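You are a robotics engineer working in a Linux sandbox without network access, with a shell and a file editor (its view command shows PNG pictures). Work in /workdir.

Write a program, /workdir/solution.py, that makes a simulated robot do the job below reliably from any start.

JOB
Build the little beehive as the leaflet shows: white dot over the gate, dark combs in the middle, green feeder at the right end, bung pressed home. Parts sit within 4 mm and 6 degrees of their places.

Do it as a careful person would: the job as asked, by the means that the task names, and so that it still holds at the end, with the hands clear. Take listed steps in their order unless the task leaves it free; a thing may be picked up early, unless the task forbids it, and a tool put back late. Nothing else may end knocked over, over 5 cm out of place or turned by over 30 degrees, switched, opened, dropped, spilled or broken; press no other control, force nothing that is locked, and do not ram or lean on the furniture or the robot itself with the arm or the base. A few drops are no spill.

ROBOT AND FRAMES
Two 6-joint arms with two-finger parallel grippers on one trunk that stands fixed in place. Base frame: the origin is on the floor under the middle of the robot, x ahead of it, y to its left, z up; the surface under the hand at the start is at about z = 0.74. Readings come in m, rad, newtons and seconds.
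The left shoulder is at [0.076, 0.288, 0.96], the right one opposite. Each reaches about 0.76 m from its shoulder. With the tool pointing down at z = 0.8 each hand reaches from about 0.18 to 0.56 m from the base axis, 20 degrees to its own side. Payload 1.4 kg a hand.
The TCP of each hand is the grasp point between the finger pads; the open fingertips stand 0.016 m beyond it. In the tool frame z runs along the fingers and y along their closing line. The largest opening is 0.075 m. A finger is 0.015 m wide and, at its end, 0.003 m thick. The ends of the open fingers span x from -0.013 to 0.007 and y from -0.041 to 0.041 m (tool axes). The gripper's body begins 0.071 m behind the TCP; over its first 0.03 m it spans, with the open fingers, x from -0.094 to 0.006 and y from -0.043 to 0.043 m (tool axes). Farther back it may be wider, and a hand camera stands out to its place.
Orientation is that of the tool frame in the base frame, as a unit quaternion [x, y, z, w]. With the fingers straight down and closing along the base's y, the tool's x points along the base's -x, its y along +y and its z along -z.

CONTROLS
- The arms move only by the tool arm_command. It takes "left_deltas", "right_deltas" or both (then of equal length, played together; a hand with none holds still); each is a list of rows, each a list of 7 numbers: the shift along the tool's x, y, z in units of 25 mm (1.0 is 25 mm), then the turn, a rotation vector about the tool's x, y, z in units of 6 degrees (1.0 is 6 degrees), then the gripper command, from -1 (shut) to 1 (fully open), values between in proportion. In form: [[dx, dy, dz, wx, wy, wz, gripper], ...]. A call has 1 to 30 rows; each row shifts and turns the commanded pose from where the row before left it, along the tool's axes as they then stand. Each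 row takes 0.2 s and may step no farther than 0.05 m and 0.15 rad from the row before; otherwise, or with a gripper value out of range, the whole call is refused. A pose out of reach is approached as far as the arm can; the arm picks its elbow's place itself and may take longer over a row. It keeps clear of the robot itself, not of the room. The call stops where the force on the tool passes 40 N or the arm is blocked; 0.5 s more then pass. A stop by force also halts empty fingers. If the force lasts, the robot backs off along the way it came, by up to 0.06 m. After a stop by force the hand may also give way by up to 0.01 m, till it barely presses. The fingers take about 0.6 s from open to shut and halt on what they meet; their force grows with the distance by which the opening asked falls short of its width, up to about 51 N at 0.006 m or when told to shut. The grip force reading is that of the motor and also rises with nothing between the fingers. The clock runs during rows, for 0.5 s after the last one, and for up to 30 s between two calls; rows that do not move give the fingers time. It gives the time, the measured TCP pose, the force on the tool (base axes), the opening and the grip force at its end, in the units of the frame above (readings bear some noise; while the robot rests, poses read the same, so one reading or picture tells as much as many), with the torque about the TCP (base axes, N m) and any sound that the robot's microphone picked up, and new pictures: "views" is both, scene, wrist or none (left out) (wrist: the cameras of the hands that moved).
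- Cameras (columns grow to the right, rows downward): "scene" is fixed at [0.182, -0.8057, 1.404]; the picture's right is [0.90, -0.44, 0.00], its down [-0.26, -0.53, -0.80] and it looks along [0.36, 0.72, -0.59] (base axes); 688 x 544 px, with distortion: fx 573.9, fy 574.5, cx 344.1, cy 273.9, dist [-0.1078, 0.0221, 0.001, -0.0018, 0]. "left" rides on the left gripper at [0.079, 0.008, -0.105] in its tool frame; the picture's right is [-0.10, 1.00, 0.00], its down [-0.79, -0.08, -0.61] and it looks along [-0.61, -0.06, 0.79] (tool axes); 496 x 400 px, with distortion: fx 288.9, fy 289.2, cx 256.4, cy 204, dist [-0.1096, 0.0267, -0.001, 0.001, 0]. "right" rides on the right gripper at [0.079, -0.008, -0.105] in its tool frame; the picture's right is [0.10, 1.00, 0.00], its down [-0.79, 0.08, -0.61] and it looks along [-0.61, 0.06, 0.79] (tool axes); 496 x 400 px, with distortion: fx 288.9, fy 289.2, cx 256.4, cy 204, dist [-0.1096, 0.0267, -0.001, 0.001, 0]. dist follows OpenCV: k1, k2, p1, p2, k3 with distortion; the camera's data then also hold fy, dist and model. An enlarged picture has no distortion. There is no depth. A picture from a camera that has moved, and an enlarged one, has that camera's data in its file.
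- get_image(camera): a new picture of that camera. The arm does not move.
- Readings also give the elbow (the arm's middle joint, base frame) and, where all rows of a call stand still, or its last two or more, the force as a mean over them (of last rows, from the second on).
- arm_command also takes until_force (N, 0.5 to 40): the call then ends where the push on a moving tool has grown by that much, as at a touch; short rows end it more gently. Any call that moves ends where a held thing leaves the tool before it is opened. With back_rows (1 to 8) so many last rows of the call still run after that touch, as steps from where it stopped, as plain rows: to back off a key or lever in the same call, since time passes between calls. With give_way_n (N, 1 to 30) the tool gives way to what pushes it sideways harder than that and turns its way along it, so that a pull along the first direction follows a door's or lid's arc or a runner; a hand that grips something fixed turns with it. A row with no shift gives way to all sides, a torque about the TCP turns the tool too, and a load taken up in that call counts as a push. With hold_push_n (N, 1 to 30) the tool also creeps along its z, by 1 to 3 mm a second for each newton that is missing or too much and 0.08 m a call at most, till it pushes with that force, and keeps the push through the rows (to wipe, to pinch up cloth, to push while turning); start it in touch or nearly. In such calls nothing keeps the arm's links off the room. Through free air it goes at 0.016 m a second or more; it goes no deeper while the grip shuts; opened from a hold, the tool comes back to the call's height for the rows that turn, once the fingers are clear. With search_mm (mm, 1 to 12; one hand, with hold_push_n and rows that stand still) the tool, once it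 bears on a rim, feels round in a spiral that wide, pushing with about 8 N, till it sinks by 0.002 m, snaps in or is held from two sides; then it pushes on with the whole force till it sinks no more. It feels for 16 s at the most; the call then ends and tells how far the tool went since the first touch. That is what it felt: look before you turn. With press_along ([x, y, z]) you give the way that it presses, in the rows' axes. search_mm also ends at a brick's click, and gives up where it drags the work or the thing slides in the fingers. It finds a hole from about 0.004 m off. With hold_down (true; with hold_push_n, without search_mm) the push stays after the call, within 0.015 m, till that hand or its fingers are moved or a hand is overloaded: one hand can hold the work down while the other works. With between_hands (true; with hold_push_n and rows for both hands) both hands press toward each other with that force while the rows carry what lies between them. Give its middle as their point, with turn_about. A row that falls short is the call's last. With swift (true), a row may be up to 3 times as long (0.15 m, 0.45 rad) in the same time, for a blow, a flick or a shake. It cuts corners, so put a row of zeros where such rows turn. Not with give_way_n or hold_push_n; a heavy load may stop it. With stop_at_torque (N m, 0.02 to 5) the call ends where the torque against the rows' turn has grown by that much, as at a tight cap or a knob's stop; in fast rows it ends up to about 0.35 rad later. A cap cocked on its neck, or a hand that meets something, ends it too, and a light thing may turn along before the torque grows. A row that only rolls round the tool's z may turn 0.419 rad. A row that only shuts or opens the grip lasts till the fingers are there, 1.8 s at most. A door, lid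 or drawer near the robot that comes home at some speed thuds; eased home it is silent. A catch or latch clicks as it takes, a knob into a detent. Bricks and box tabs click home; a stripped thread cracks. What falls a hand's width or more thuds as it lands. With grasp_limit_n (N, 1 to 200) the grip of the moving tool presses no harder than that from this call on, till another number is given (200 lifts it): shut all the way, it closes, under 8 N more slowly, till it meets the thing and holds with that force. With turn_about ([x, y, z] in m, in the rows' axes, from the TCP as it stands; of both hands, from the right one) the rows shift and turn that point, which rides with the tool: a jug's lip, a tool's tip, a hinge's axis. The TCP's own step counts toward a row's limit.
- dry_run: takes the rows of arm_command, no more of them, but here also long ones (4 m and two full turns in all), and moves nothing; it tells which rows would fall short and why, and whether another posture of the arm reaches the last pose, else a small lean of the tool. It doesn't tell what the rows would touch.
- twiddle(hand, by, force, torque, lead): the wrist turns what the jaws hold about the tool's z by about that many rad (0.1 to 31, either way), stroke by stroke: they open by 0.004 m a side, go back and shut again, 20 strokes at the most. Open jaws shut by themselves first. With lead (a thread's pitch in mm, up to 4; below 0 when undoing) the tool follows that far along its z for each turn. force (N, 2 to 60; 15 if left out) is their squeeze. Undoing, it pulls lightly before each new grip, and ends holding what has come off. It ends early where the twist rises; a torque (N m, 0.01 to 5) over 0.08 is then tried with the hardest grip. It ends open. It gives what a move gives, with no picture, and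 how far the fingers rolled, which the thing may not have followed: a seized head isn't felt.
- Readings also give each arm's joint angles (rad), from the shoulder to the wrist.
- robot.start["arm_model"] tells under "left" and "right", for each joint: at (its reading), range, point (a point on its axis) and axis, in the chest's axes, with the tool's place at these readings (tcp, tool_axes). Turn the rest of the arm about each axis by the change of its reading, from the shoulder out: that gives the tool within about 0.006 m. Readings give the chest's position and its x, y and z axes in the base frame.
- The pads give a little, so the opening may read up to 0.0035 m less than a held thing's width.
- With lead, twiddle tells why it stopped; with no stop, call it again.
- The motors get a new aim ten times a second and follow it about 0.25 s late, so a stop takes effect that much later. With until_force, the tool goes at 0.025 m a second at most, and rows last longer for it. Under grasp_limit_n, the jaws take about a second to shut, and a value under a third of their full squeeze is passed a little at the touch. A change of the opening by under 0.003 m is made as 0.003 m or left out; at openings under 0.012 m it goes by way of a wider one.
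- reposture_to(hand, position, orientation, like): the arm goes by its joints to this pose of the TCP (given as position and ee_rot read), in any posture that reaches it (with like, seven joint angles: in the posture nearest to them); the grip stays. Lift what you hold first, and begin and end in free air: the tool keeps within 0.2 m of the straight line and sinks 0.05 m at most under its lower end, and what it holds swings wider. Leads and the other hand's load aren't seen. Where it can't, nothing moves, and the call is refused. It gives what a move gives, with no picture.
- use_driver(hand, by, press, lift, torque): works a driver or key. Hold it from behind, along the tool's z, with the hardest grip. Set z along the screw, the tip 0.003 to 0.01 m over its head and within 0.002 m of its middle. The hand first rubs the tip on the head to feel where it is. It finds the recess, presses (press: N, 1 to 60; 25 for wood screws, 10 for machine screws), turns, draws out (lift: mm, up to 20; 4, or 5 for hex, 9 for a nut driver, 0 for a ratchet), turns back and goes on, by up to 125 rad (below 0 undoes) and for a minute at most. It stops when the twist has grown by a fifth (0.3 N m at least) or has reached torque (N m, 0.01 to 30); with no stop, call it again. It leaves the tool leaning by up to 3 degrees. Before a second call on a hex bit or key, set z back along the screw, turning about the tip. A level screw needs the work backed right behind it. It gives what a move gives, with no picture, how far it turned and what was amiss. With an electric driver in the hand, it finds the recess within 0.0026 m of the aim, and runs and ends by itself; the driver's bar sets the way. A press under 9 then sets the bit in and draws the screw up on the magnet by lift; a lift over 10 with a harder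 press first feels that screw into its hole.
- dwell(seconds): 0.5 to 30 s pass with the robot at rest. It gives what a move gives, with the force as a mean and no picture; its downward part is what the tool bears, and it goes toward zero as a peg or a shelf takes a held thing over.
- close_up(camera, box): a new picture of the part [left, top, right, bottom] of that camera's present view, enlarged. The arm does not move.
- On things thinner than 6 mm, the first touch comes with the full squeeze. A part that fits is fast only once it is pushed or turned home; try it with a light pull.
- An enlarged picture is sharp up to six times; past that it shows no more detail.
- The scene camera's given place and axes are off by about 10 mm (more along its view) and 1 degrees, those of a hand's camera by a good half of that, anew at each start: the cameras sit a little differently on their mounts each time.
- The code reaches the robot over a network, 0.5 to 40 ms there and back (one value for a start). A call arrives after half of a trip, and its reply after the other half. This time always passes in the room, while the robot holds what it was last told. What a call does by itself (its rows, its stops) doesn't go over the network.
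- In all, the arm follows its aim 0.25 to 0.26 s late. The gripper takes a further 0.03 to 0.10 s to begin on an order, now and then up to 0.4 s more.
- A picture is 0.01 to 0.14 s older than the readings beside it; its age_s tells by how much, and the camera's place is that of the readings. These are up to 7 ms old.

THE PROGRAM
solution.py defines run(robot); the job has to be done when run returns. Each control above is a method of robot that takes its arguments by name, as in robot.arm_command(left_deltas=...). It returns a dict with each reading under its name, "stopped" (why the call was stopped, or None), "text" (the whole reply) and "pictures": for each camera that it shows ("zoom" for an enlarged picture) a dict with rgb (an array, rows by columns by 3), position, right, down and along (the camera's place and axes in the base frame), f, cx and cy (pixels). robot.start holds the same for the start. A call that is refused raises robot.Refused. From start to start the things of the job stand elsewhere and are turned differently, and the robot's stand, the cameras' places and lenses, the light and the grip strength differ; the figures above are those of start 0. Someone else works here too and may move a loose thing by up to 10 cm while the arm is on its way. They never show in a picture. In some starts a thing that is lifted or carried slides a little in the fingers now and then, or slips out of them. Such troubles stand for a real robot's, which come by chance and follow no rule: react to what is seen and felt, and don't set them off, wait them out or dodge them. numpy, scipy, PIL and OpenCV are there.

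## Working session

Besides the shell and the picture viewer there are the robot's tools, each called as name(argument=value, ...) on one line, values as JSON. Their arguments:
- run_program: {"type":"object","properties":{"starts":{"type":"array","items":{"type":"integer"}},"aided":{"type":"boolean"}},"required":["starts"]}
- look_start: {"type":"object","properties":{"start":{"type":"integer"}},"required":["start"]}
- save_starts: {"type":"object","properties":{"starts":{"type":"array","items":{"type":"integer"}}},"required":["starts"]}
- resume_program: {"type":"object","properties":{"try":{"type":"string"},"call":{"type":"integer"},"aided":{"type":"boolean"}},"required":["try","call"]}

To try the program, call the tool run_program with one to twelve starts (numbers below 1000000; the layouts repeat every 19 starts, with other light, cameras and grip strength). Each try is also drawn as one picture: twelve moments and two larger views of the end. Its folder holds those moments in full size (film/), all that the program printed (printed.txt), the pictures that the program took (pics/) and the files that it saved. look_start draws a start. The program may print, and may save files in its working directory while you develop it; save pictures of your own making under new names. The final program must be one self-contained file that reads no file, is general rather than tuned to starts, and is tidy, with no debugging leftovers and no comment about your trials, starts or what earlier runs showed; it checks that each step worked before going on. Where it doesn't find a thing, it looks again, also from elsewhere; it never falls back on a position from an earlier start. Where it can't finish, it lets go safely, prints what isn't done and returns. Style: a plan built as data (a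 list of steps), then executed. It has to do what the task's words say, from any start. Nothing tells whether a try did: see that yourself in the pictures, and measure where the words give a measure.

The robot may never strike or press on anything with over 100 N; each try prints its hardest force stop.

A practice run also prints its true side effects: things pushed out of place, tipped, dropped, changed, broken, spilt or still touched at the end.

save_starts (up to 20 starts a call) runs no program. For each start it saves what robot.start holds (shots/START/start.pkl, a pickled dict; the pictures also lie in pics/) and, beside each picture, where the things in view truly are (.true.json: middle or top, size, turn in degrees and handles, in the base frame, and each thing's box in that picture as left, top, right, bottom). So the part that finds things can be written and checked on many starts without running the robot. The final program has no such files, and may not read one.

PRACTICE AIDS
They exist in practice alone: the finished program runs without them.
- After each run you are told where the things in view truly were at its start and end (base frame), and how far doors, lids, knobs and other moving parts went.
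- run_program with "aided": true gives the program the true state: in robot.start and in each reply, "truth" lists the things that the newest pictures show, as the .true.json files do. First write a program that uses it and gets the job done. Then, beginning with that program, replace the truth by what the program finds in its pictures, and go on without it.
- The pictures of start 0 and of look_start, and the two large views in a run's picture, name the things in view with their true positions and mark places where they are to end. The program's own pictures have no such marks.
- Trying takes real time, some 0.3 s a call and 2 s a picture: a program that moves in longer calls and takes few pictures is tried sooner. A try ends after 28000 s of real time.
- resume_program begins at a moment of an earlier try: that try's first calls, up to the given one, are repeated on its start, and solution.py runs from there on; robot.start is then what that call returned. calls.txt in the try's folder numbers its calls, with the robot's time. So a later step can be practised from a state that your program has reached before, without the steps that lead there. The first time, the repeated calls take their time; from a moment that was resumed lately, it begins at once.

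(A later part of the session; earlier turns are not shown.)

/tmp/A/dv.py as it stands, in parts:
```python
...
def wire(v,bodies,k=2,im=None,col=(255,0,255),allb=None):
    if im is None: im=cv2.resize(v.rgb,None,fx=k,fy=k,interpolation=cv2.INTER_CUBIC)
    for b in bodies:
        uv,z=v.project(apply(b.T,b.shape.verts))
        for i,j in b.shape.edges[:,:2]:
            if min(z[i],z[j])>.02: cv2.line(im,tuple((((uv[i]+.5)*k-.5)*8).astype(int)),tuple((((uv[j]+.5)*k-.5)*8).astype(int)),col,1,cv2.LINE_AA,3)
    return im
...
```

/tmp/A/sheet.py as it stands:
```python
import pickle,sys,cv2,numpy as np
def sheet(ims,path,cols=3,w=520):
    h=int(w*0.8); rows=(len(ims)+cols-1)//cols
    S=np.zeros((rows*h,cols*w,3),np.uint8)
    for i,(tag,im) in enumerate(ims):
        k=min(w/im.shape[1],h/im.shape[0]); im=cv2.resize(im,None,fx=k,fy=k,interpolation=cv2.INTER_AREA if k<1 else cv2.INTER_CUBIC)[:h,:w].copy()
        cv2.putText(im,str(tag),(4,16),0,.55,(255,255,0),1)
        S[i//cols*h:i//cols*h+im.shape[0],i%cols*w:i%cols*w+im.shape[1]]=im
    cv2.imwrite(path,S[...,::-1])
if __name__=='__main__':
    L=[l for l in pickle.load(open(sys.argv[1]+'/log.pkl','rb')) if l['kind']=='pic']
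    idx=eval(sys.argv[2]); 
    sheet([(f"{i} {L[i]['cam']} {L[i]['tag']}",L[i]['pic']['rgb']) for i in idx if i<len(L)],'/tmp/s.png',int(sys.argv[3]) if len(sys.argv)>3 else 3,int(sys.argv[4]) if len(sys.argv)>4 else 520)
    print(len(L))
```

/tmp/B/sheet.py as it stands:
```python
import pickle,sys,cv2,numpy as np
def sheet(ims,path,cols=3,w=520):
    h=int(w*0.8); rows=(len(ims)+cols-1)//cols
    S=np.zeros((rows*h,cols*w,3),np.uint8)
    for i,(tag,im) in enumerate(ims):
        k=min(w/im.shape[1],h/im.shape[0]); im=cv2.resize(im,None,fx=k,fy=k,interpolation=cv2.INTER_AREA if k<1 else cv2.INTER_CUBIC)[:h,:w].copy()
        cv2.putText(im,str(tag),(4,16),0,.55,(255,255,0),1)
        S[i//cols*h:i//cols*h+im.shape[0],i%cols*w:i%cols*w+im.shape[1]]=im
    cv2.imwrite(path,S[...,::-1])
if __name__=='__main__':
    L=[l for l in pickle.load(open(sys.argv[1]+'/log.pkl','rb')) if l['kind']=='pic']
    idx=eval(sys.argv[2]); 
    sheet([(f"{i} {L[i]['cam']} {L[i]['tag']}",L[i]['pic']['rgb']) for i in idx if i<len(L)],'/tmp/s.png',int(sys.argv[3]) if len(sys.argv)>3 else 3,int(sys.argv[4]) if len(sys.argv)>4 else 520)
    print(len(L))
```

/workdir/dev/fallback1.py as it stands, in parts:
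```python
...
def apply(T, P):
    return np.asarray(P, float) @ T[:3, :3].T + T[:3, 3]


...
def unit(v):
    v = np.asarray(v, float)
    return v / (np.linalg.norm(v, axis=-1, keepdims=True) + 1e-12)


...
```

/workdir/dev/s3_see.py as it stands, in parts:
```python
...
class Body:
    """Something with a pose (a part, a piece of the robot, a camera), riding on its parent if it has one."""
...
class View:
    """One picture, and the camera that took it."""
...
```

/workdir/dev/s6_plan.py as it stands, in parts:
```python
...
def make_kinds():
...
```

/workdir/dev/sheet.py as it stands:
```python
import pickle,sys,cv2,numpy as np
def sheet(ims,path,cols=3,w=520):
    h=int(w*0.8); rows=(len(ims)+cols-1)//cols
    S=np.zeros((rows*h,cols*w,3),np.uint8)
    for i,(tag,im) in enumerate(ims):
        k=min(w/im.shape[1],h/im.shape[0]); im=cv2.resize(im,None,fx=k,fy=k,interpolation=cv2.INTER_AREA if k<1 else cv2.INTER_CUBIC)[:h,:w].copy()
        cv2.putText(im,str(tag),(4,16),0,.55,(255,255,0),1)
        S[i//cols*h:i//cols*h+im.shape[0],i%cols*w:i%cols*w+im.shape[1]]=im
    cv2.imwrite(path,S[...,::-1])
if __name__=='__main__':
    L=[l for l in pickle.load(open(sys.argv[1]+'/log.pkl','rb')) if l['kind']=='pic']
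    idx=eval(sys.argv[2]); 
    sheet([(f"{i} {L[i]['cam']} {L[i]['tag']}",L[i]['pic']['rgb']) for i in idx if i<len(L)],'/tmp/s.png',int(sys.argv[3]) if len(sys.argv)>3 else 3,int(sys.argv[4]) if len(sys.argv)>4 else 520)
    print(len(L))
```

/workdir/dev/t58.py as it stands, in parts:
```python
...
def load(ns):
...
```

View /tmp/s.png

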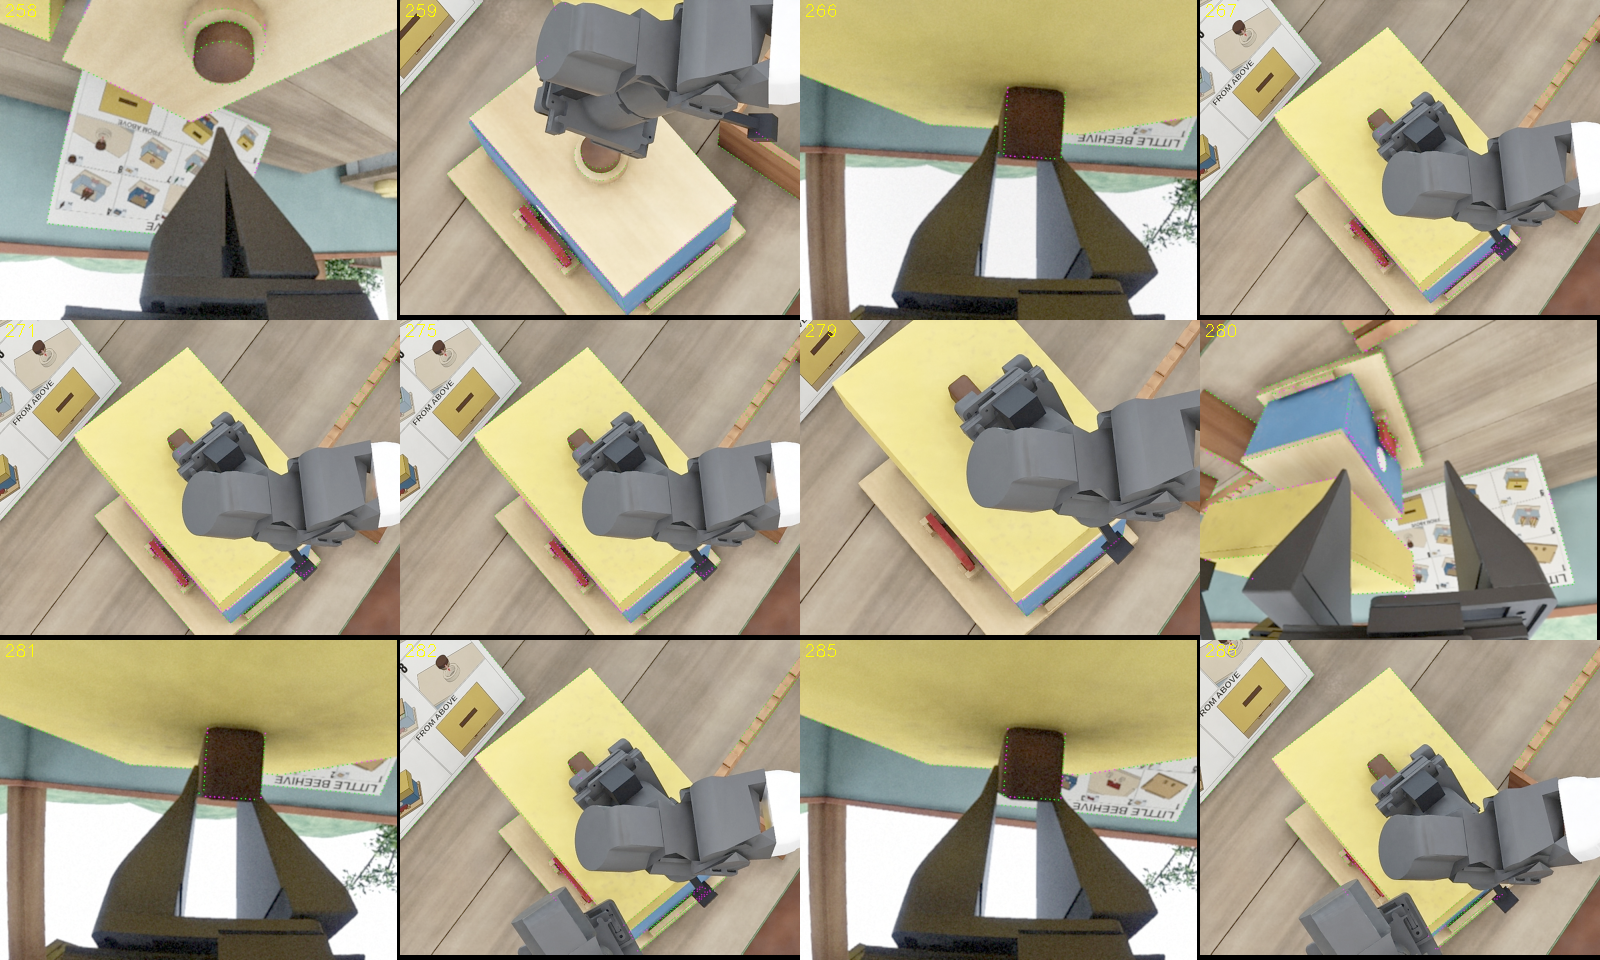

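```bash
cd /workdir/dev; cat s3_see.py; sed -n '/^def palm_shape/,/^def /p' s2_shape.py; cat dv.py
```

```text
from s2_shape import *  #dev

# ---------------------------------------------------------------- pictures


class Body:
    """Something with a pose (a part, a piece of the robot, a camera), riding on its parent if it has one."""

    def __init__(self, name, shape=None, local=None, parent=None):
        self.name, self.shape, self.local, self.parent = name, shape, local, parent

    @property
    def T(self):
        return self.local if self.parent is None else self.parent.T @ self.local

    @T.setter
    def T(self, T):
        self.local = T if self.parent is None else inv(self.parent.T) @ T

    def attach(self, parent):
        T = self.T
        self.parent = parent
        self.T = T

    def line(self):
        return [self] + ([] if self.parent is None else self.parent.line())

    def link(self):
        """How the pose follows from the body's share of the filter's state."""
        return np.eye(6)

    def correct(self, change, found):
        self.local = self.local @ nudge(change) if found is None else found


class View:
    """One picture, and the camera that took it."""

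    def __init__(self, picture, camera):
        self.camera = camera
        self.rgb = np.ascontiguousarray(picture["rgb"][..., :3])
        self.size = np.array(self.rgb.shape[1::-1])
        self.f = np.array([picture["f"], picture.get("fy", picture["f"])])
        self.c = np.array([picture["cx"], picture["cy"]])
        self.dist = np.array(picture.get("dist", np.zeros(5)), float)
        self.soft = cv2.GaussianBlur(self.rgb.astype(np.float32), (0, 0), 0.7)

    def project(self, P):
        """Pixels and depths of points in the room."""
        Q = apply(inv(self.camera.T), P)
        z = np.maximum(Q[..., 2], 1e-3)
        x, y = np.clip(Q[..., 0] / z, -9, 9), np.clip(Q[..., 1] / z, -9, 9)
        k1, k2, p1, p2 = self.dist[:4]
        r = x * x + y * y
        k = 1 + k1 * r + k2 * r * r
        u = x * k + 2 * p1 * x * y + p2 * (r + 2 * x * x)
        v = y * k + 2 * p2 * x * y + p1 * (r + 2 * y * y)
        return np.stack([u, v], -1) * self.f + self.c, Q[..., 2]

    def rays(self, uv):
        xy = (np.asarray(uv, float) - self.c) / self.f
        xy = cv2.undistortPoints(xy.reshape(-1, 1, 2), np.eye(3), self.dist).reshape(-1, 2)
        return unit(np.c_[xy, np.ones(len(xy))]) @ self.camera.T[:3, :3].T

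    def inside(self, uv, border=2):
        return ((uv >= border) & (uv <= self.size - 1 - border)).all(-1)


# Per material: bounds of log(red/green), log(blue/green) and the brightest channel; usual brightness.
PALETTE = {
    ANY: (-9, 9, -9, 9, 0, 255, 130), TABLE: (0.02, 0.28, -0.32, -0.06, 25, 225, 130),
    PINE: (0.0, 0.34, -0.58, -0.16, 45, 255, 200), BLUE: (-0.65, -0.22, 0.10, 0.5, 20, 255, 170),
    YELLOW: (0.0, 0.32, -1.2, -0.45, 40, 255, 180), RED: (0.7, 1.8, -0.35, 0.15, 40, 255, 100),
    GREEN: (-0.85, -0.2, -0.7, -0.15, 5, 230, 125), DARK: (0.2, 0.62, -0.55, -0.08, 5, 135, 60),
    TEAK: (0.28, 0.62, -0.52, -0.26, 30, 220, 115), WHITE: (-0.08, 0.08, -0.08, 0.08, 110, 255, 250),
    BLACK: (-0.16, 0.08, -0.1, 0.18, 0, 115, 50), WAX: (0.03, 0.45, -1.05, -0.42, 15, 255, 140),
    CORK: (0.1, 0.45, -0.7, -0.25, 30, 230, 130), BAR: (-0.85, 0.62, -0.7, -0.08, 5, 255, 130)}
BOUNDS = np.array([PALETTE[k][:6] for k in range(len(PALETTE))], np.float32)
ALBEDO = np.array([PALETTE[k][6] for k in range(len(PALETTE))], np.float32)


def tones(colour):
    c = np.log(colour + 12)
    return c[..., 0] - c[..., 1], c[..., 2] - c[..., 1], colour.max(-1)


def suits(tone, stuff):
    """How well colours suit a material, from 0 to 1."""
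    bounds, off, hue = BOUNDS[stuff], 0.0, np.maximum(0.07, 7 / (tone[2] + 12))
    for k, slack in enumerate((hue, hue, 25.0)):
        off = off + (np.maximum(np.maximum(bounds[..., 2 * k] - tone[k], tone[k] - bounds[..., 2 * k + 1]), 0) / slack) ** 2
    return np.exp(-off)


def sample(image, uv):
    """Bilinear lookup at pixels of shape (n, m, 2)."""
    uv = uv.astype(np.float32)
    return cv2.remap(image, uv[..., 0], uv[..., 1], cv2.INTER_LINEAR, borderMode=cv2.BORDER_REPLICATE)


def cast(origin, rays, bodies, own=None):
    """Distance, material, normal and body of what each ray meets first; ties go to `own`."""
    n = len(rays)
    best, stuff, normal, who = np.full(n, np.inf), np.full(n, ANY), np.tile(UP, (n, 1)), np.full(n, -1)
    for index, body in enumerate(bodies):
        shape, R = body.shape, body.T[:3, :3]
        o, d = (origin - body.T[:3, 3]) @ R, rays @ R
        with np.errstate(divide="ignore", invalid="ignore"):
            a, b = (shape.lo - 1e-4 - o) / d, (shape.hi + 1e-4 - o) / d
        near = np.nonzero(np.maximum(np.minimum(a, b).max(1), 0) < np.maximum(a, b).min(1))[0]
        if len(near):
            t, face = shape.hit(o, d[near])
            t = t + (0.0 if own is None or body is own else 0.003)
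            first = t < best[near]
            near, face = near[first], face[first]
            best[near], stuff[near], who[near] = t[first], shape.stuff[face], index
            normal[near] = shape.planes[face, :3] @ R.T
    return best, stuff, normal, who


class Edges:
    """Points on the edges of a body that a view should show, with what lies on either side."""

    def __init__(self, view, body, bodies, pitch=6.0, most=450):
        self.view, self.body = view, body
        shape, R, eye = body.shape, body.T[:3, :3], view.camera.T[:3, 3]
        P = apply(body.T, shape.points)
        facing = np.einsum("nij,nj->ni", shape.normals, (eye - P) @ R) > 0
        smooth = (shape.normals[:, 0] * shape.normals[:, 1]).sum(1) > 0.9
        uv, z = view.project(P)
        i = np.nonzero(facing.any(1) & ~(smooth & facing.all(1)) & (z > 0.02) & view.inside(uv, 4))[0]
        step = view.project(P[i] + 1e-4 * shape.tangent[i] @ R.T)[0] - uv[i]
        pixels = np.linalg.norm(step, axis=1) * 1e4
        density = np.minimum(pixels * shape.spacing / pitch, 1.0) * (shape.to_end[i] * pixels > 1.5)
        density *= min(1.0, 2.0 * most / max(density.sum(), 1))
        chosen = np.diff(np.floor(np.cumsum(density) + 0.5), prepend=0) > 0
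        i, tangent = i[chosen], unit(step[chosen])
        normal = np.c_[tangent[:, 1], -tangent[:, 0]]
        ray = P[i] - eye
        reach = np.linalg.norm(ray, axis=1)
        aside = 4e-5 * unit(np.cross(shape.tangent[i] @ R.T, ray))
        aside *= np.sign(((view.project(P[i] + aside)[0] - uv[i]) * normal).sum(1))[:, None]
        t, stuff, face, who = (a.reshape(2, len(i), *a.shape[1:]) for a in
                               cast(eye, unit(np.vstack([ray - aside, ray + aside])), bodies, body))
        on = np.abs(t - reach) < 0.0008
        real = (stuff[0] != stuff[1]) | ((face[0] * face[1]).sum(1) < 0.9) | ~on.all(0)
        seen = on.any(0) & (t.min(0) > reach - 0.0008) & real
        self.index, self.normal, self.uv = i[seen], normal[seen], uv[i[seen]]
        self.points = shape.points[self.index]
        self.stuff, self.face, self.outward = stuff[:, seen], face[:, seen], (1.0 * on[0] - on[1])[seen]
        self.length = (shape.spacing / density[chosen])[seen]
        self.count = len(self.index)

    def match(self, span, keep=5):
        """Finds the likeliest picture edges along each point's normal."""
        view = self.view
        s = np.arange(-span - 3, span + 4)
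        line = self.uv[:, None] + s[None, :, None] * self.normal[:, None]
        along = 1.5 * np.c_[-self.normal[:, 1], self.normal[:, 0]][:, None]
        colour = (sample(view.soft, line - along) + sample(view.soft, line) + sample(view.soft, line + along)) / 3
        slope = np.linalg.norm(colour[:, 2:] - colour[:, :-2], axis=2)
        before, middle, after = slope[:, 1:-3], slope[:, 2:-2], slope[:, 3:-1]
        behind, ahead = (colour[:, :-6] + colour[:, 1:-5]) / 2, (colour[:, 6:] + colour[:, 5:-1]) / 2
        contrast = middle / (np.linalg.norm(colour[:, 3:-3], axis=2) + 40)
        score = contrast ** 2 / (contrast ** 2 + 0.05 ** 2)
        score *= (middle >= before) & (middle > after) & view.inside(line[:, 3:-3], 1)
        score *= self.likeness(behind, ahead)
        place = s[3:-3] + 0.5 * (before - after) / np.minimum(before - 2 * middle + after, -1e-6)
        order = np.argsort(-score, axis=1)[:, :keep]
        self.score = np.take_along_axis(score, order, 1)
        self.place = np.where(self.score > 0, np.take_along_axis(place, order, 1), 0.0)
        self.lit = colour[:, span:span + 7].max((1, 2)) > 45

    def likeness(self, behind, ahead):
        """How well the colours on the two sides suit what should lie there; any background may be in deep shade."""
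        sides = (tones(behind), tones(ahead))
        shade = [np.clip((40 - sides[k][2]) / 12, 0, 0.8) * (self.outward == 2 * k - 1)[:, None] for k in (0, 1)]
        own = [np.maximum(suits(sides[k], self.stuff[k][:, None]), shade[k]) for k in (0, 1)]
        result = np.ones(behind.shape[:2])
        for k in (0, 1):
            other = self.stuff[1 - k]
            rare = np.select([np.isin(other, (ANY, PINE, TABLE)), other == YELLOW], [0.0, 0.96], 0.8)[:, None]
            result *= np.where((self.stuff[k] == ANY)[:, None], 1 - rare * suits(sides[k], other[:, None]), 0.12 + 0.88 * own[k])
        light = np.log(ALBEDO[self.stuff] * (0.7 + 0.3 * np.clip(self.face[..., 2], 0, 1)))
        expected = np.where((self.stuff == ANY).any(0), 0.0, light[1] - light[0])[:, None]
        wrong = (np.abs(expected) > 0.22) & (expected * (ahead.sum(2) - behind.sum(2)) < 0) & (sum(shade) < 0.4)
        return result * np.where(wrong, 0.15, 1.0)

    def offsets(self):
        """How far each point has moved along its normal since it was matched."""
        uv = self.view.project(apply(self.body.T, self.points))[0]
        return ((uv - self.uv) * self.normal).sum(1)

    def pull(self, sigma):
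        """Miss of each point in pixels and its weight, blending the candidates within sigma."""
        miss = self.place - self.offsets()[:, None]
        w = self.score * np.exp(-0.5 * (miss / sigma) ** 2)
        total = w.sum(1)
        return (w * miss).sum(1) / (total + 1e-9), total / (total + 0.15)

    def gradient(self):
        """Pixels along the normal per metre that each point moves in the room, and the points."""
        P = apply(self.body.T, self.points)
        uv = self.view.project(P[:, None] + 1e-5 * np.vstack([np.zeros(3), np.eye(3)]))[0]
        return ((uv[:, 1:] - uv[:, :1]) * self.normal[:, None]).sum(2) * 1e5, P


def spread(mm, deg):
    """Covariance of a pose in its own axes, from standard deviations."""
    return np.diag(np.r_[np.broadcast_to(mm, 3) / 1000, np.radians(np.broadcast_to(deg, 3))] ** 2)


class Fit:
    """Moves free bodies till the edges of the shown ones lie on the edges in the pictures."""

    def __init__(self, views, shown, bodies, free, cov):
        self.views, self.shown, self.bodies, self.free = views, shown, bodies, free
        self.start = [body.local.copy() for body in free]
        self.root = np.linalg.cholesky(cov + 1e-12 * np.eye(len(cov)))
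        self.u, self.H, self.edges = np.zeros(len(cov)), np.eye(len(cov)), []

    def place(self, u):
        """Sets the free bodies to a deviation from their start, counted in standard deviations."""
        self.u = u
        for body, start, d in zip(self.free, self.start, (self.root @ u).reshape(-1, 6)):
            body.local = start @ nudge(d)

    def collect(self, share, least, most):
        """Matches edges anew, searching that share of the doubt about each body's place in each picture."""
        self.edges = []
        for view in self.views:
            for body in self.shown:
                edges = Edges(view, body, self.bodies)
                if edges.count >= 3:
                    edges.A, edges.scale = self.slopes(edges)
                    doubt = np.percentile(np.linalg.norm(edges.A, axis=1), 75)
                    edges.span = int(max(least, 0.001 * np.median(edges.scale), share * min(2.6 * doubt, most)))
                    edges.match(edges.span)
                    self.edges.append(edges)

    def slopes(self, edges):
        """Pixels along each normal per standard deviation of the free bodies, and per metre."""
        g, P = edges.gradient()
        J = np.zeros((edges.count, 6 * len(self.free)))
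        riding, looking = edges.body.line(), edges.view.camera.line()
        for k, body in enumerate(self.free):
            sign = (body in riding) - (body in looking)
            if sign:
                T = body.T
                J[:, 6 * k:6 * k + 6] = sign * np.c_[g @ T[:3, :3], np.cross(P - T[:3, 3], g) @ T[:3, :3]]
        return J @ self.root, np.linalg.norm(g, axis=1)

    def vote(self, rng):
        """Tries many places within the doubt and goes to the one that explains the most edges."""
        A, place, score = (np.vstack([getattr(e, name) for e in self.edges]) for name in ("A", "place", "score"))
        span = np.concatenate([np.full(e.count, e.span) for e in self.edges])
        weight = np.concatenate([np.where(e.stuff[0] != e.stuff[1], 1.0, 0.5) for e in self.edges])
        pick = rng.permutation(len(A))[:500]
        A, place, score, span, weight = A[pick], place[pick], score[pick], span[pick], weight[pick]
        _, size, ways = np.linalg.svd(A, full_matrices=False)
        ways, size = ways[size > 8][:14], size[size > 8][:14]
        if not len(ways):
            return
        A = A @ ways.T

        def rate(U, sigma):
            miss = (place - (U @ A.T)[..., None]).astype(np.float32)
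            w = score * np.exp(-0.5 * (miss / sigma[:, None]) ** 2)
            return w.max(2) @ weight - 0.7 * (U * U).sum(1), miss, w

        U = rng.normal(size=(900, len(ways))) * np.linspace(0, 1.4, 900)[:, None]
        U *= np.minimum(1.0, 0.4 * np.linalg.norm(span) / size)
        U = U[np.argsort(-rate(U, np.maximum(2.0, 0.15 * span))[0])[:30]]
        for share in (0.25, 0.2, 0.15, 0.12, 0.09, 0.07, 0.05, 0.03):
            sigma = np.maximum(1.5, share * span)
            _, miss, w = rate(U, sigma)
            total = w.sum(2)
            miss, w = (w * miss).sum(2) / (total + 1e-9), total / (total + 0.15) * weight / sigma ** 2
            H = (A.T * w[:, None]) @ A + np.eye(len(ways))
            U = U + np.linalg.solve(H, ((w * miss) @ A - U)[..., None])[..., 0]
        self.place(U[rate(U, np.full(len(A), 1.5))[0].argmax()] @ ways)

    def step(self, share):
        """One Gauss-Newton step; candidates count within that share of the searched span.

        Blur and rounded edges let each body look a little swollen or shrunk, which is fitted too.
        """
        H, b = np.eye(len(self.u)), -self.u
        for edges in self.edges:
            sigma = max(1.0, share * edges.span)
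            miss, w = edges.pull(sigma)
            w = w * np.minimum(1.0, edges.length / 0.012) / (0.7 * sigma ** 2 + (0.0004 * edges.scale) ** 2)
            swell = edges.outward * np.hypot(0.12, 0.00015 * edges.scale)
            shared, total = edges.A.T @ (w * swell), 1 + w @ swell ** 2
            H = H + edges.A.T @ (edges.A * w[:, None]) - np.outer(shared, shared) / total
            b = b + edges.A.T @ (w * miss) - shared * (w * swell @ miss) / total
        self.H = H
        self.place(self.u + np.linalg.solve(H, b))

    def run(self, span):
        self.collect(1.0, 5, span)
        if self.edges:
            self.vote(np.random.default_rng(0))
            for share, least, shares in ((0.25, 5, (0.4, 0.3, 0.2, 0.15)), (0.0, 4, (0.3, 0.2, 0.2, 0.2))):
                self.collect(share, least, span)
                for each in shares:
                    self.step(each)
        return self

    def undo(self):
        self.place(0 * self.u)

    def quality(self, body=None, creases=False):
        """The share of the expected outline that was found, and how many points were expected.

        Then the same share for just those edges that tell of the direction in which it is least.
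        """
        found, expected = np.zeros((2, 3, 3))
        for edges in self.edges:
            if body in (None, edges.body):
                near = np.abs(edges.place - edges.offsets()[:, None]) < 1.2 + 0.0005 * edges.scale[:, None]
                across = unit(edges.gradient()[0]) * (((edges.stuff[0] != edges.stuff[1]) | creases) & edges.lit)[:, None]
                found += across.T * np.minimum(1.0, 2 * (edges.score * near).max(1)) @ across
                expected += across.T @ across
        least = np.linalg.eigvals(np.linalg.solve(expected + 4 * np.eye(3), found + 4 * np.eye(3))).real.min()
        return np.trace(found) / max(np.trace(expected), 1.0), round(np.trace(expected)), least


class Belief:
    """A Kalman filter over all that is only roughly known: parts, cameras and the errors of the arms."""

    def __init__(self):
        self.P, self.slots = np.zeros((0, 0)), {}

    def reset(self, body, cov):
        if body not in self.slots:
            self.slots[body] = slice(len(self.P), len(self.P) + len(cov))
            self.P = np.pad(self.P, (0, len(cov)))
        self.fade(body, np.zeros(len(cov)), cov)

    def fade(self, body, keep, cov):
        """Keeps a share of each of a body's errors and adds new doubt."""
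        s = self.slots[body]
        self.P[s] *= np.reshape(keep, (-1, 1))
        self.P[:, s] *= keep
        self.P[s, s] += cov

    def links(self, bodies):
        """How the poses of these bodies follow from the filter's state."""
        G = np.zeros((6 * len(bodies), len(self.P)))
        for k, body in enumerate(bodies):
            G[6 * k:6 * k + 6, self.slots[body]] = body.link()
        return G

    def fit(self, views, shown, bodies, span=56):
        involved = [b for body in shown + [view.camera for view in views] for b in body.line()]
        free = [body for body in self.slots if body in involved]
        G = self.links(free)
        return Fit(views, shown, bodies, free, G @ self.P @ G.T).run(span)

    def absorb(self, fit):
        found = [body.local for body in fit.free]
        fit_u = fit.u
        fit.undo()
        K = np.linalg.solve(fit.root, self.links(fit.free) @ self.P).T
        change = K @ fit_u
        self.P = self.P - K @ (np.eye(len(fit_u)) - np.linalg.inv(fit.H)) @ K.T
        self.P = (self.P + self.P.T) / 2
        for body, s in self.slots.items():
            body.correct(change[s], found[fit.free.index(body)] if body in fit.free else None)
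        fit.u = fit_u

    def sway(self, camera, T):
        """How a pose that rides on a camera follows from the filter's state."""
        return np.hstack([adjoint(inv(T) @ body.T) for body in camera.line()]) @ self.links(camera.line())

    def lean(self, J, miss, cov):
        """Goes part of the way to explain a miss, but is no surer for it."""
        change = self.P @ J.T @ np.linalg.solve(J @ self.P @ J.T + cov, miss)
        for body, s in self.slots.items():
            body.correct(change[s], None)
def palm_shape(camera):
    """The gripper's body and motor, and the camera on its stalk."""
    cube = apply(camera, block((-12.5, 12.5), (-12.5, 12.5), (-25, -0.5), BLACK)[0] / 1000) * 1000
    ends = [block((x,), (y - 6, y + 6), (z - 6, z + 6), BLACK)[0] for x, y, z in ((-16, 0, -114), cube.mean(0))]
    motor = prism(2, (-200, -90), circle(31, 8)[:-1] + [-44, 0], BLACK)
    return Shape([block((-94, 6), (-43, 43), (-92, -64), BLACK), block((-100, -72), (-22, 22), (-118, -92), BLACK),
                  motor, (np.vstack(ends), BLACK), (cube, BLACK)], 0.012)


def link_shape(length, half, nose):
# offline helpers
from s4_arm import *
import pickle, json, sys, time
from sheet import sheet
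np.set_printoptions(precision=2,suppress=True,linewidth=170)
SH={'hive floor':floor_shape(),'hive box':box_shape(),'crown board':crown_shape(),'hive roof':roof_shape(),'cork bung':bung_shape(),'entrance gate':gate_shape(),'gate block':holder_shape(),'frame rack':rack_shape(),
 'foundation frame':frame_shape(PINE,1),'comb frame':frame_shape(DARK,9),'frame feeder':feeder_shape()}
def truebodies(truth):
    return [Body(t['name'],SH[t['name']],flat(*t['centre'][:2],t['foot_top_z'][0],math.radians(t['yaw']))) for t in truth if t['name'] in SH]
def overlay(v,E,k=2,sig=1.5,rad=11):
    im=cv2.resize(v.rgb,None,fx=k,fy=k,interpolation=cv2.INTER_CUBIC)
    for e in E:
        if e.view is not v: continue
        uv=v.project(apply(e.body.T,e.points))[0]
        w=e.pull(sig)[1] if hasattr(e,'score') else np.ones(e.count)
        for (u,vv),ww in zip(uv,w): cv2.circle(im,(int(((u+.5)*k-.5)*8),int(((vv+.5)*k-.5)*8)),rad,(0,220,0) if ww>.5 else (255,0,255),-1,cv2.LINE_AA,3)
    return im
def wire(v,bodies,k=2,im=None,col=(255,0,255),allb=None):
    if im is None: im=cv2.resize(v.rgb,None,fx=k,fy=k,interpolation=cv2.INTER_CUBIC)
    for b in bodies:
        uv,z=v.project(apply(b.T,b.shape.verts))
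        for i,j in b.shape.edges[:,:2]:
            if min(z[i],z[j])>.02: cv2.line(im,tuple((((uv[i]+.5)*k-.5)*8).astype(int)),tuple((((uv[j]+.5)*k-.5)*8).astype(int)),col,1,cv2.LINE_AA,3)
    return im
def load(run): return [l for l in pickle.load(open(f'/workdir/runs/{run}/log.pkl','rb')) if l['kind']=='pic']
def start(s):
    st=pickle.load(open(f'/workdir/shots/{s}/start.pkl','rb')); d={}
    for c in ['scene','left','right']:
        for t in json.load(open(f'/workdir/shots/{s}/pics/000_{c}.true.json'))['things']: d[t['name'],tuple(t['centre'])]=t
    return st,list(d.values())
class FakeRobot:
    def __init__(s,st): s.start=st
def calibrated(s):
    st,T=start(s); B=Belief(); cam=Body('scene',None,camera_pose(st['pictures']['scene'])); B.reset(cam,spread((10,10,18),1.2))
    arms=[Arm(h,FakeRobot(st),B,None) for h in SIDE]; v=View(st['pictures']['scene'],cam); parts=truebodies(T)
    table=Body('table',Shape([block((250,1100),(-700,800),(700,740),TABLE)],.05),np.eye(4))
    rob=[b for a in arms for b in [a]+a.fingers+a.limbs]
    F=B.fit([v],parts,parts+[table]+rob); B.absorb(F)
    return st,v,parts,arms,F
```

```bash
cd /workdir/dev; cat > /tmp/a3.py <<'E'
from lab import *
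import sys,glob
run=glob.glob('/workdir/runs/'+sys.argv[1]+'*')[0]
snaps={s[0]:s for s in pickle.load(open(run+'/snaps.pkl','rb'))}
st=sorted(glob.glob(run+'/state*.pkl'))[0]; d=pickle.load(open(st,'rb'))
kinds=make_kinds(); ims=[]
for n in eval(sys.argv[2]):
    _,T,name,f,c,dist,B=snaps[n]
    rgb=cv2.imread(f'{run}/r{n:03d}.jpg')[...,::-1]
    v=View(dict(rgb=rgb,f=f[0],fy=f[1],cx=c[0],cy=c[1],dist=dist),Body(name,None,T))
    bodies=[Body(nm,d['arms'][nm].shape if nm in d['arms'] else kinds[nm].shape,TT) for nm,TT in B if nm in d['arms'] or nm in sys.argv[3].split(',')]
    v.rgb=(255*(v.rgb/255.)**0.6).astype('uint8')
    ims.append((n,wire(v,bodies)))
from sheet import sheet
sheet(ims,'/tmp/s.png',2,800)
E
PYTHONPATH=.:$PYTHONPATH python3 /tmp/a3.py 039_start2111 "[267,259]" box
```

```text
(no output)
```

View /tmp/s.png

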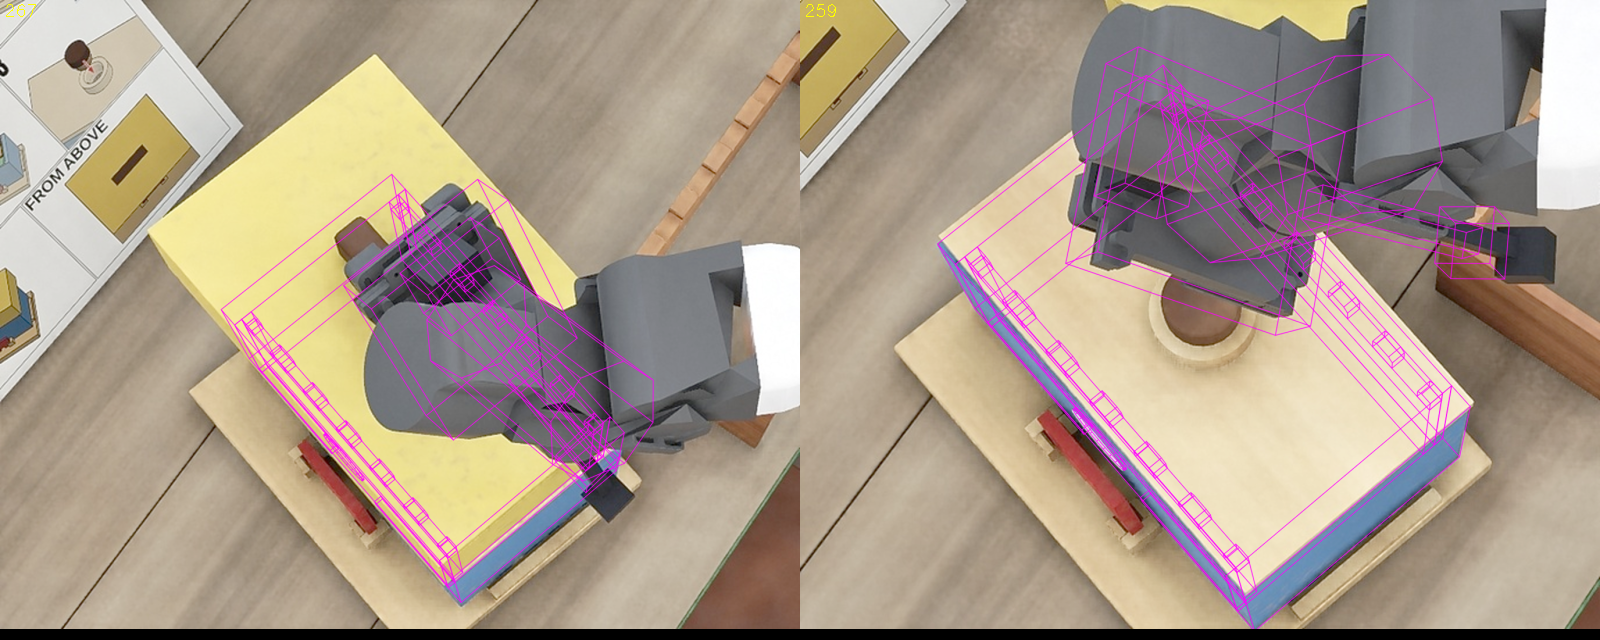

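```bash
cd /workdir/dev; cat > /tmp/a4.py <<'E'
from lab import *
import sys,glob
from sheet import sheet
ims=[]
for run in sorted(glob.glob('/workdir/runs/039*'))+sorted(glob.glob('/workdir/runs/033*'))[:2]:
    snaps=pickle.load(open(run+'/snaps.pkl','rb'))
    st=sorted(glob.glob(run+'/state*.pkl'))[-1]; d=pickle.load(open(st,'rb'))
    print(run[-8:],{h:(a.camera.local[:3,3]*1e3).round(1) for h,a in d['arms'].items()})
    best=[]
    for n,T,name,f,c,dist,B in snaps:
        if name!='scene' or f[0]<900: continue
        B=dict(B)
        for h,a in d['arms'].items():
            C=B[h]@a.camera.local; Q=apply(inv(T),C[:3,3]); uv=Q[:2]/Q[2]*f+c
            rgb=None
            if 60<uv[0]<620 and 60<uv[1]<480:
                side=abs(unit(C[:3,3]-T[:3,3])@B[h][:3,1])
                best.append((side,n,h,uv))
    if not best: continue
    for side,n,h,uv in sorted(best,key=lambda x:-x[0])[:1]:
        _,T,name,f,c,dist,B=[s for s in snaps if s[0]==n][0]; B=dict(B)
        rgb=cv2.imread(f'{run}/r{n:03d}.jpg')[...,::-1]
        v=View(dict(rgb=rgb,f=f[0],fy=f[1],cx=c[0],cy=c[1],dist=dist),Body(name,None,T))
        v.rgb=(255*(v.rgb/255.)**0.6).astype('uint8')
        im=wire(v,[Body(h,d['arms'][h].shape,B[h])]); r=int(f[0]*0.2)
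        im=np.pad(im,((r,r),(r,r),(0,0)))
        ims.append((f'{run[-4:]} {n} {h}',im[int(uv[1]*2):int(uv[1]*2)+2*r,int(uv[0]*2):int(uv[0]*2)+2*r]))
sheet(ims,'/tmp/s.png',4,400)
E
PYTHONPATH=.:$PYTHONPATH python3 /tmp/a4.py
```

```text
tart2109 {'left': array([  80.8,    2.3, -108.8]), 'right': array([  83.2,  -10.6, -102.9])}
tart2110 {'left': array([  79.9,    8.6, -105.9]), 'right': array([  82. ,   -7.8, -106.3])}
tart2111 {'left': array([  80. ,   13.2, -100.1]), 'right': array([ 65.3, -13.2, -90.7])}
tart2112 {'left': array([  77.5,   10.8, -106.4]), 'right': array([  82.7,   -6.4, -103.3])}
tart2113 {'left': array([  81.1,    7.5, -100.4]), 'right': array([  76.3,   -2.4, -108.6])}
tart2114 {'left': array([ 78.2,  11.3, -96.6]), 'right': array([  85.2,   -5.7, -117.3])}
tart1998 {'left': array([  74.6,   11.2, -104. ]), 'right': array([  85.5,   -3.5, -104.9])}
tart2000 {'left': array([  85.4,    9.9, -109.8]), 'right': array([  73.8,   -3.8, -107.7])}
```

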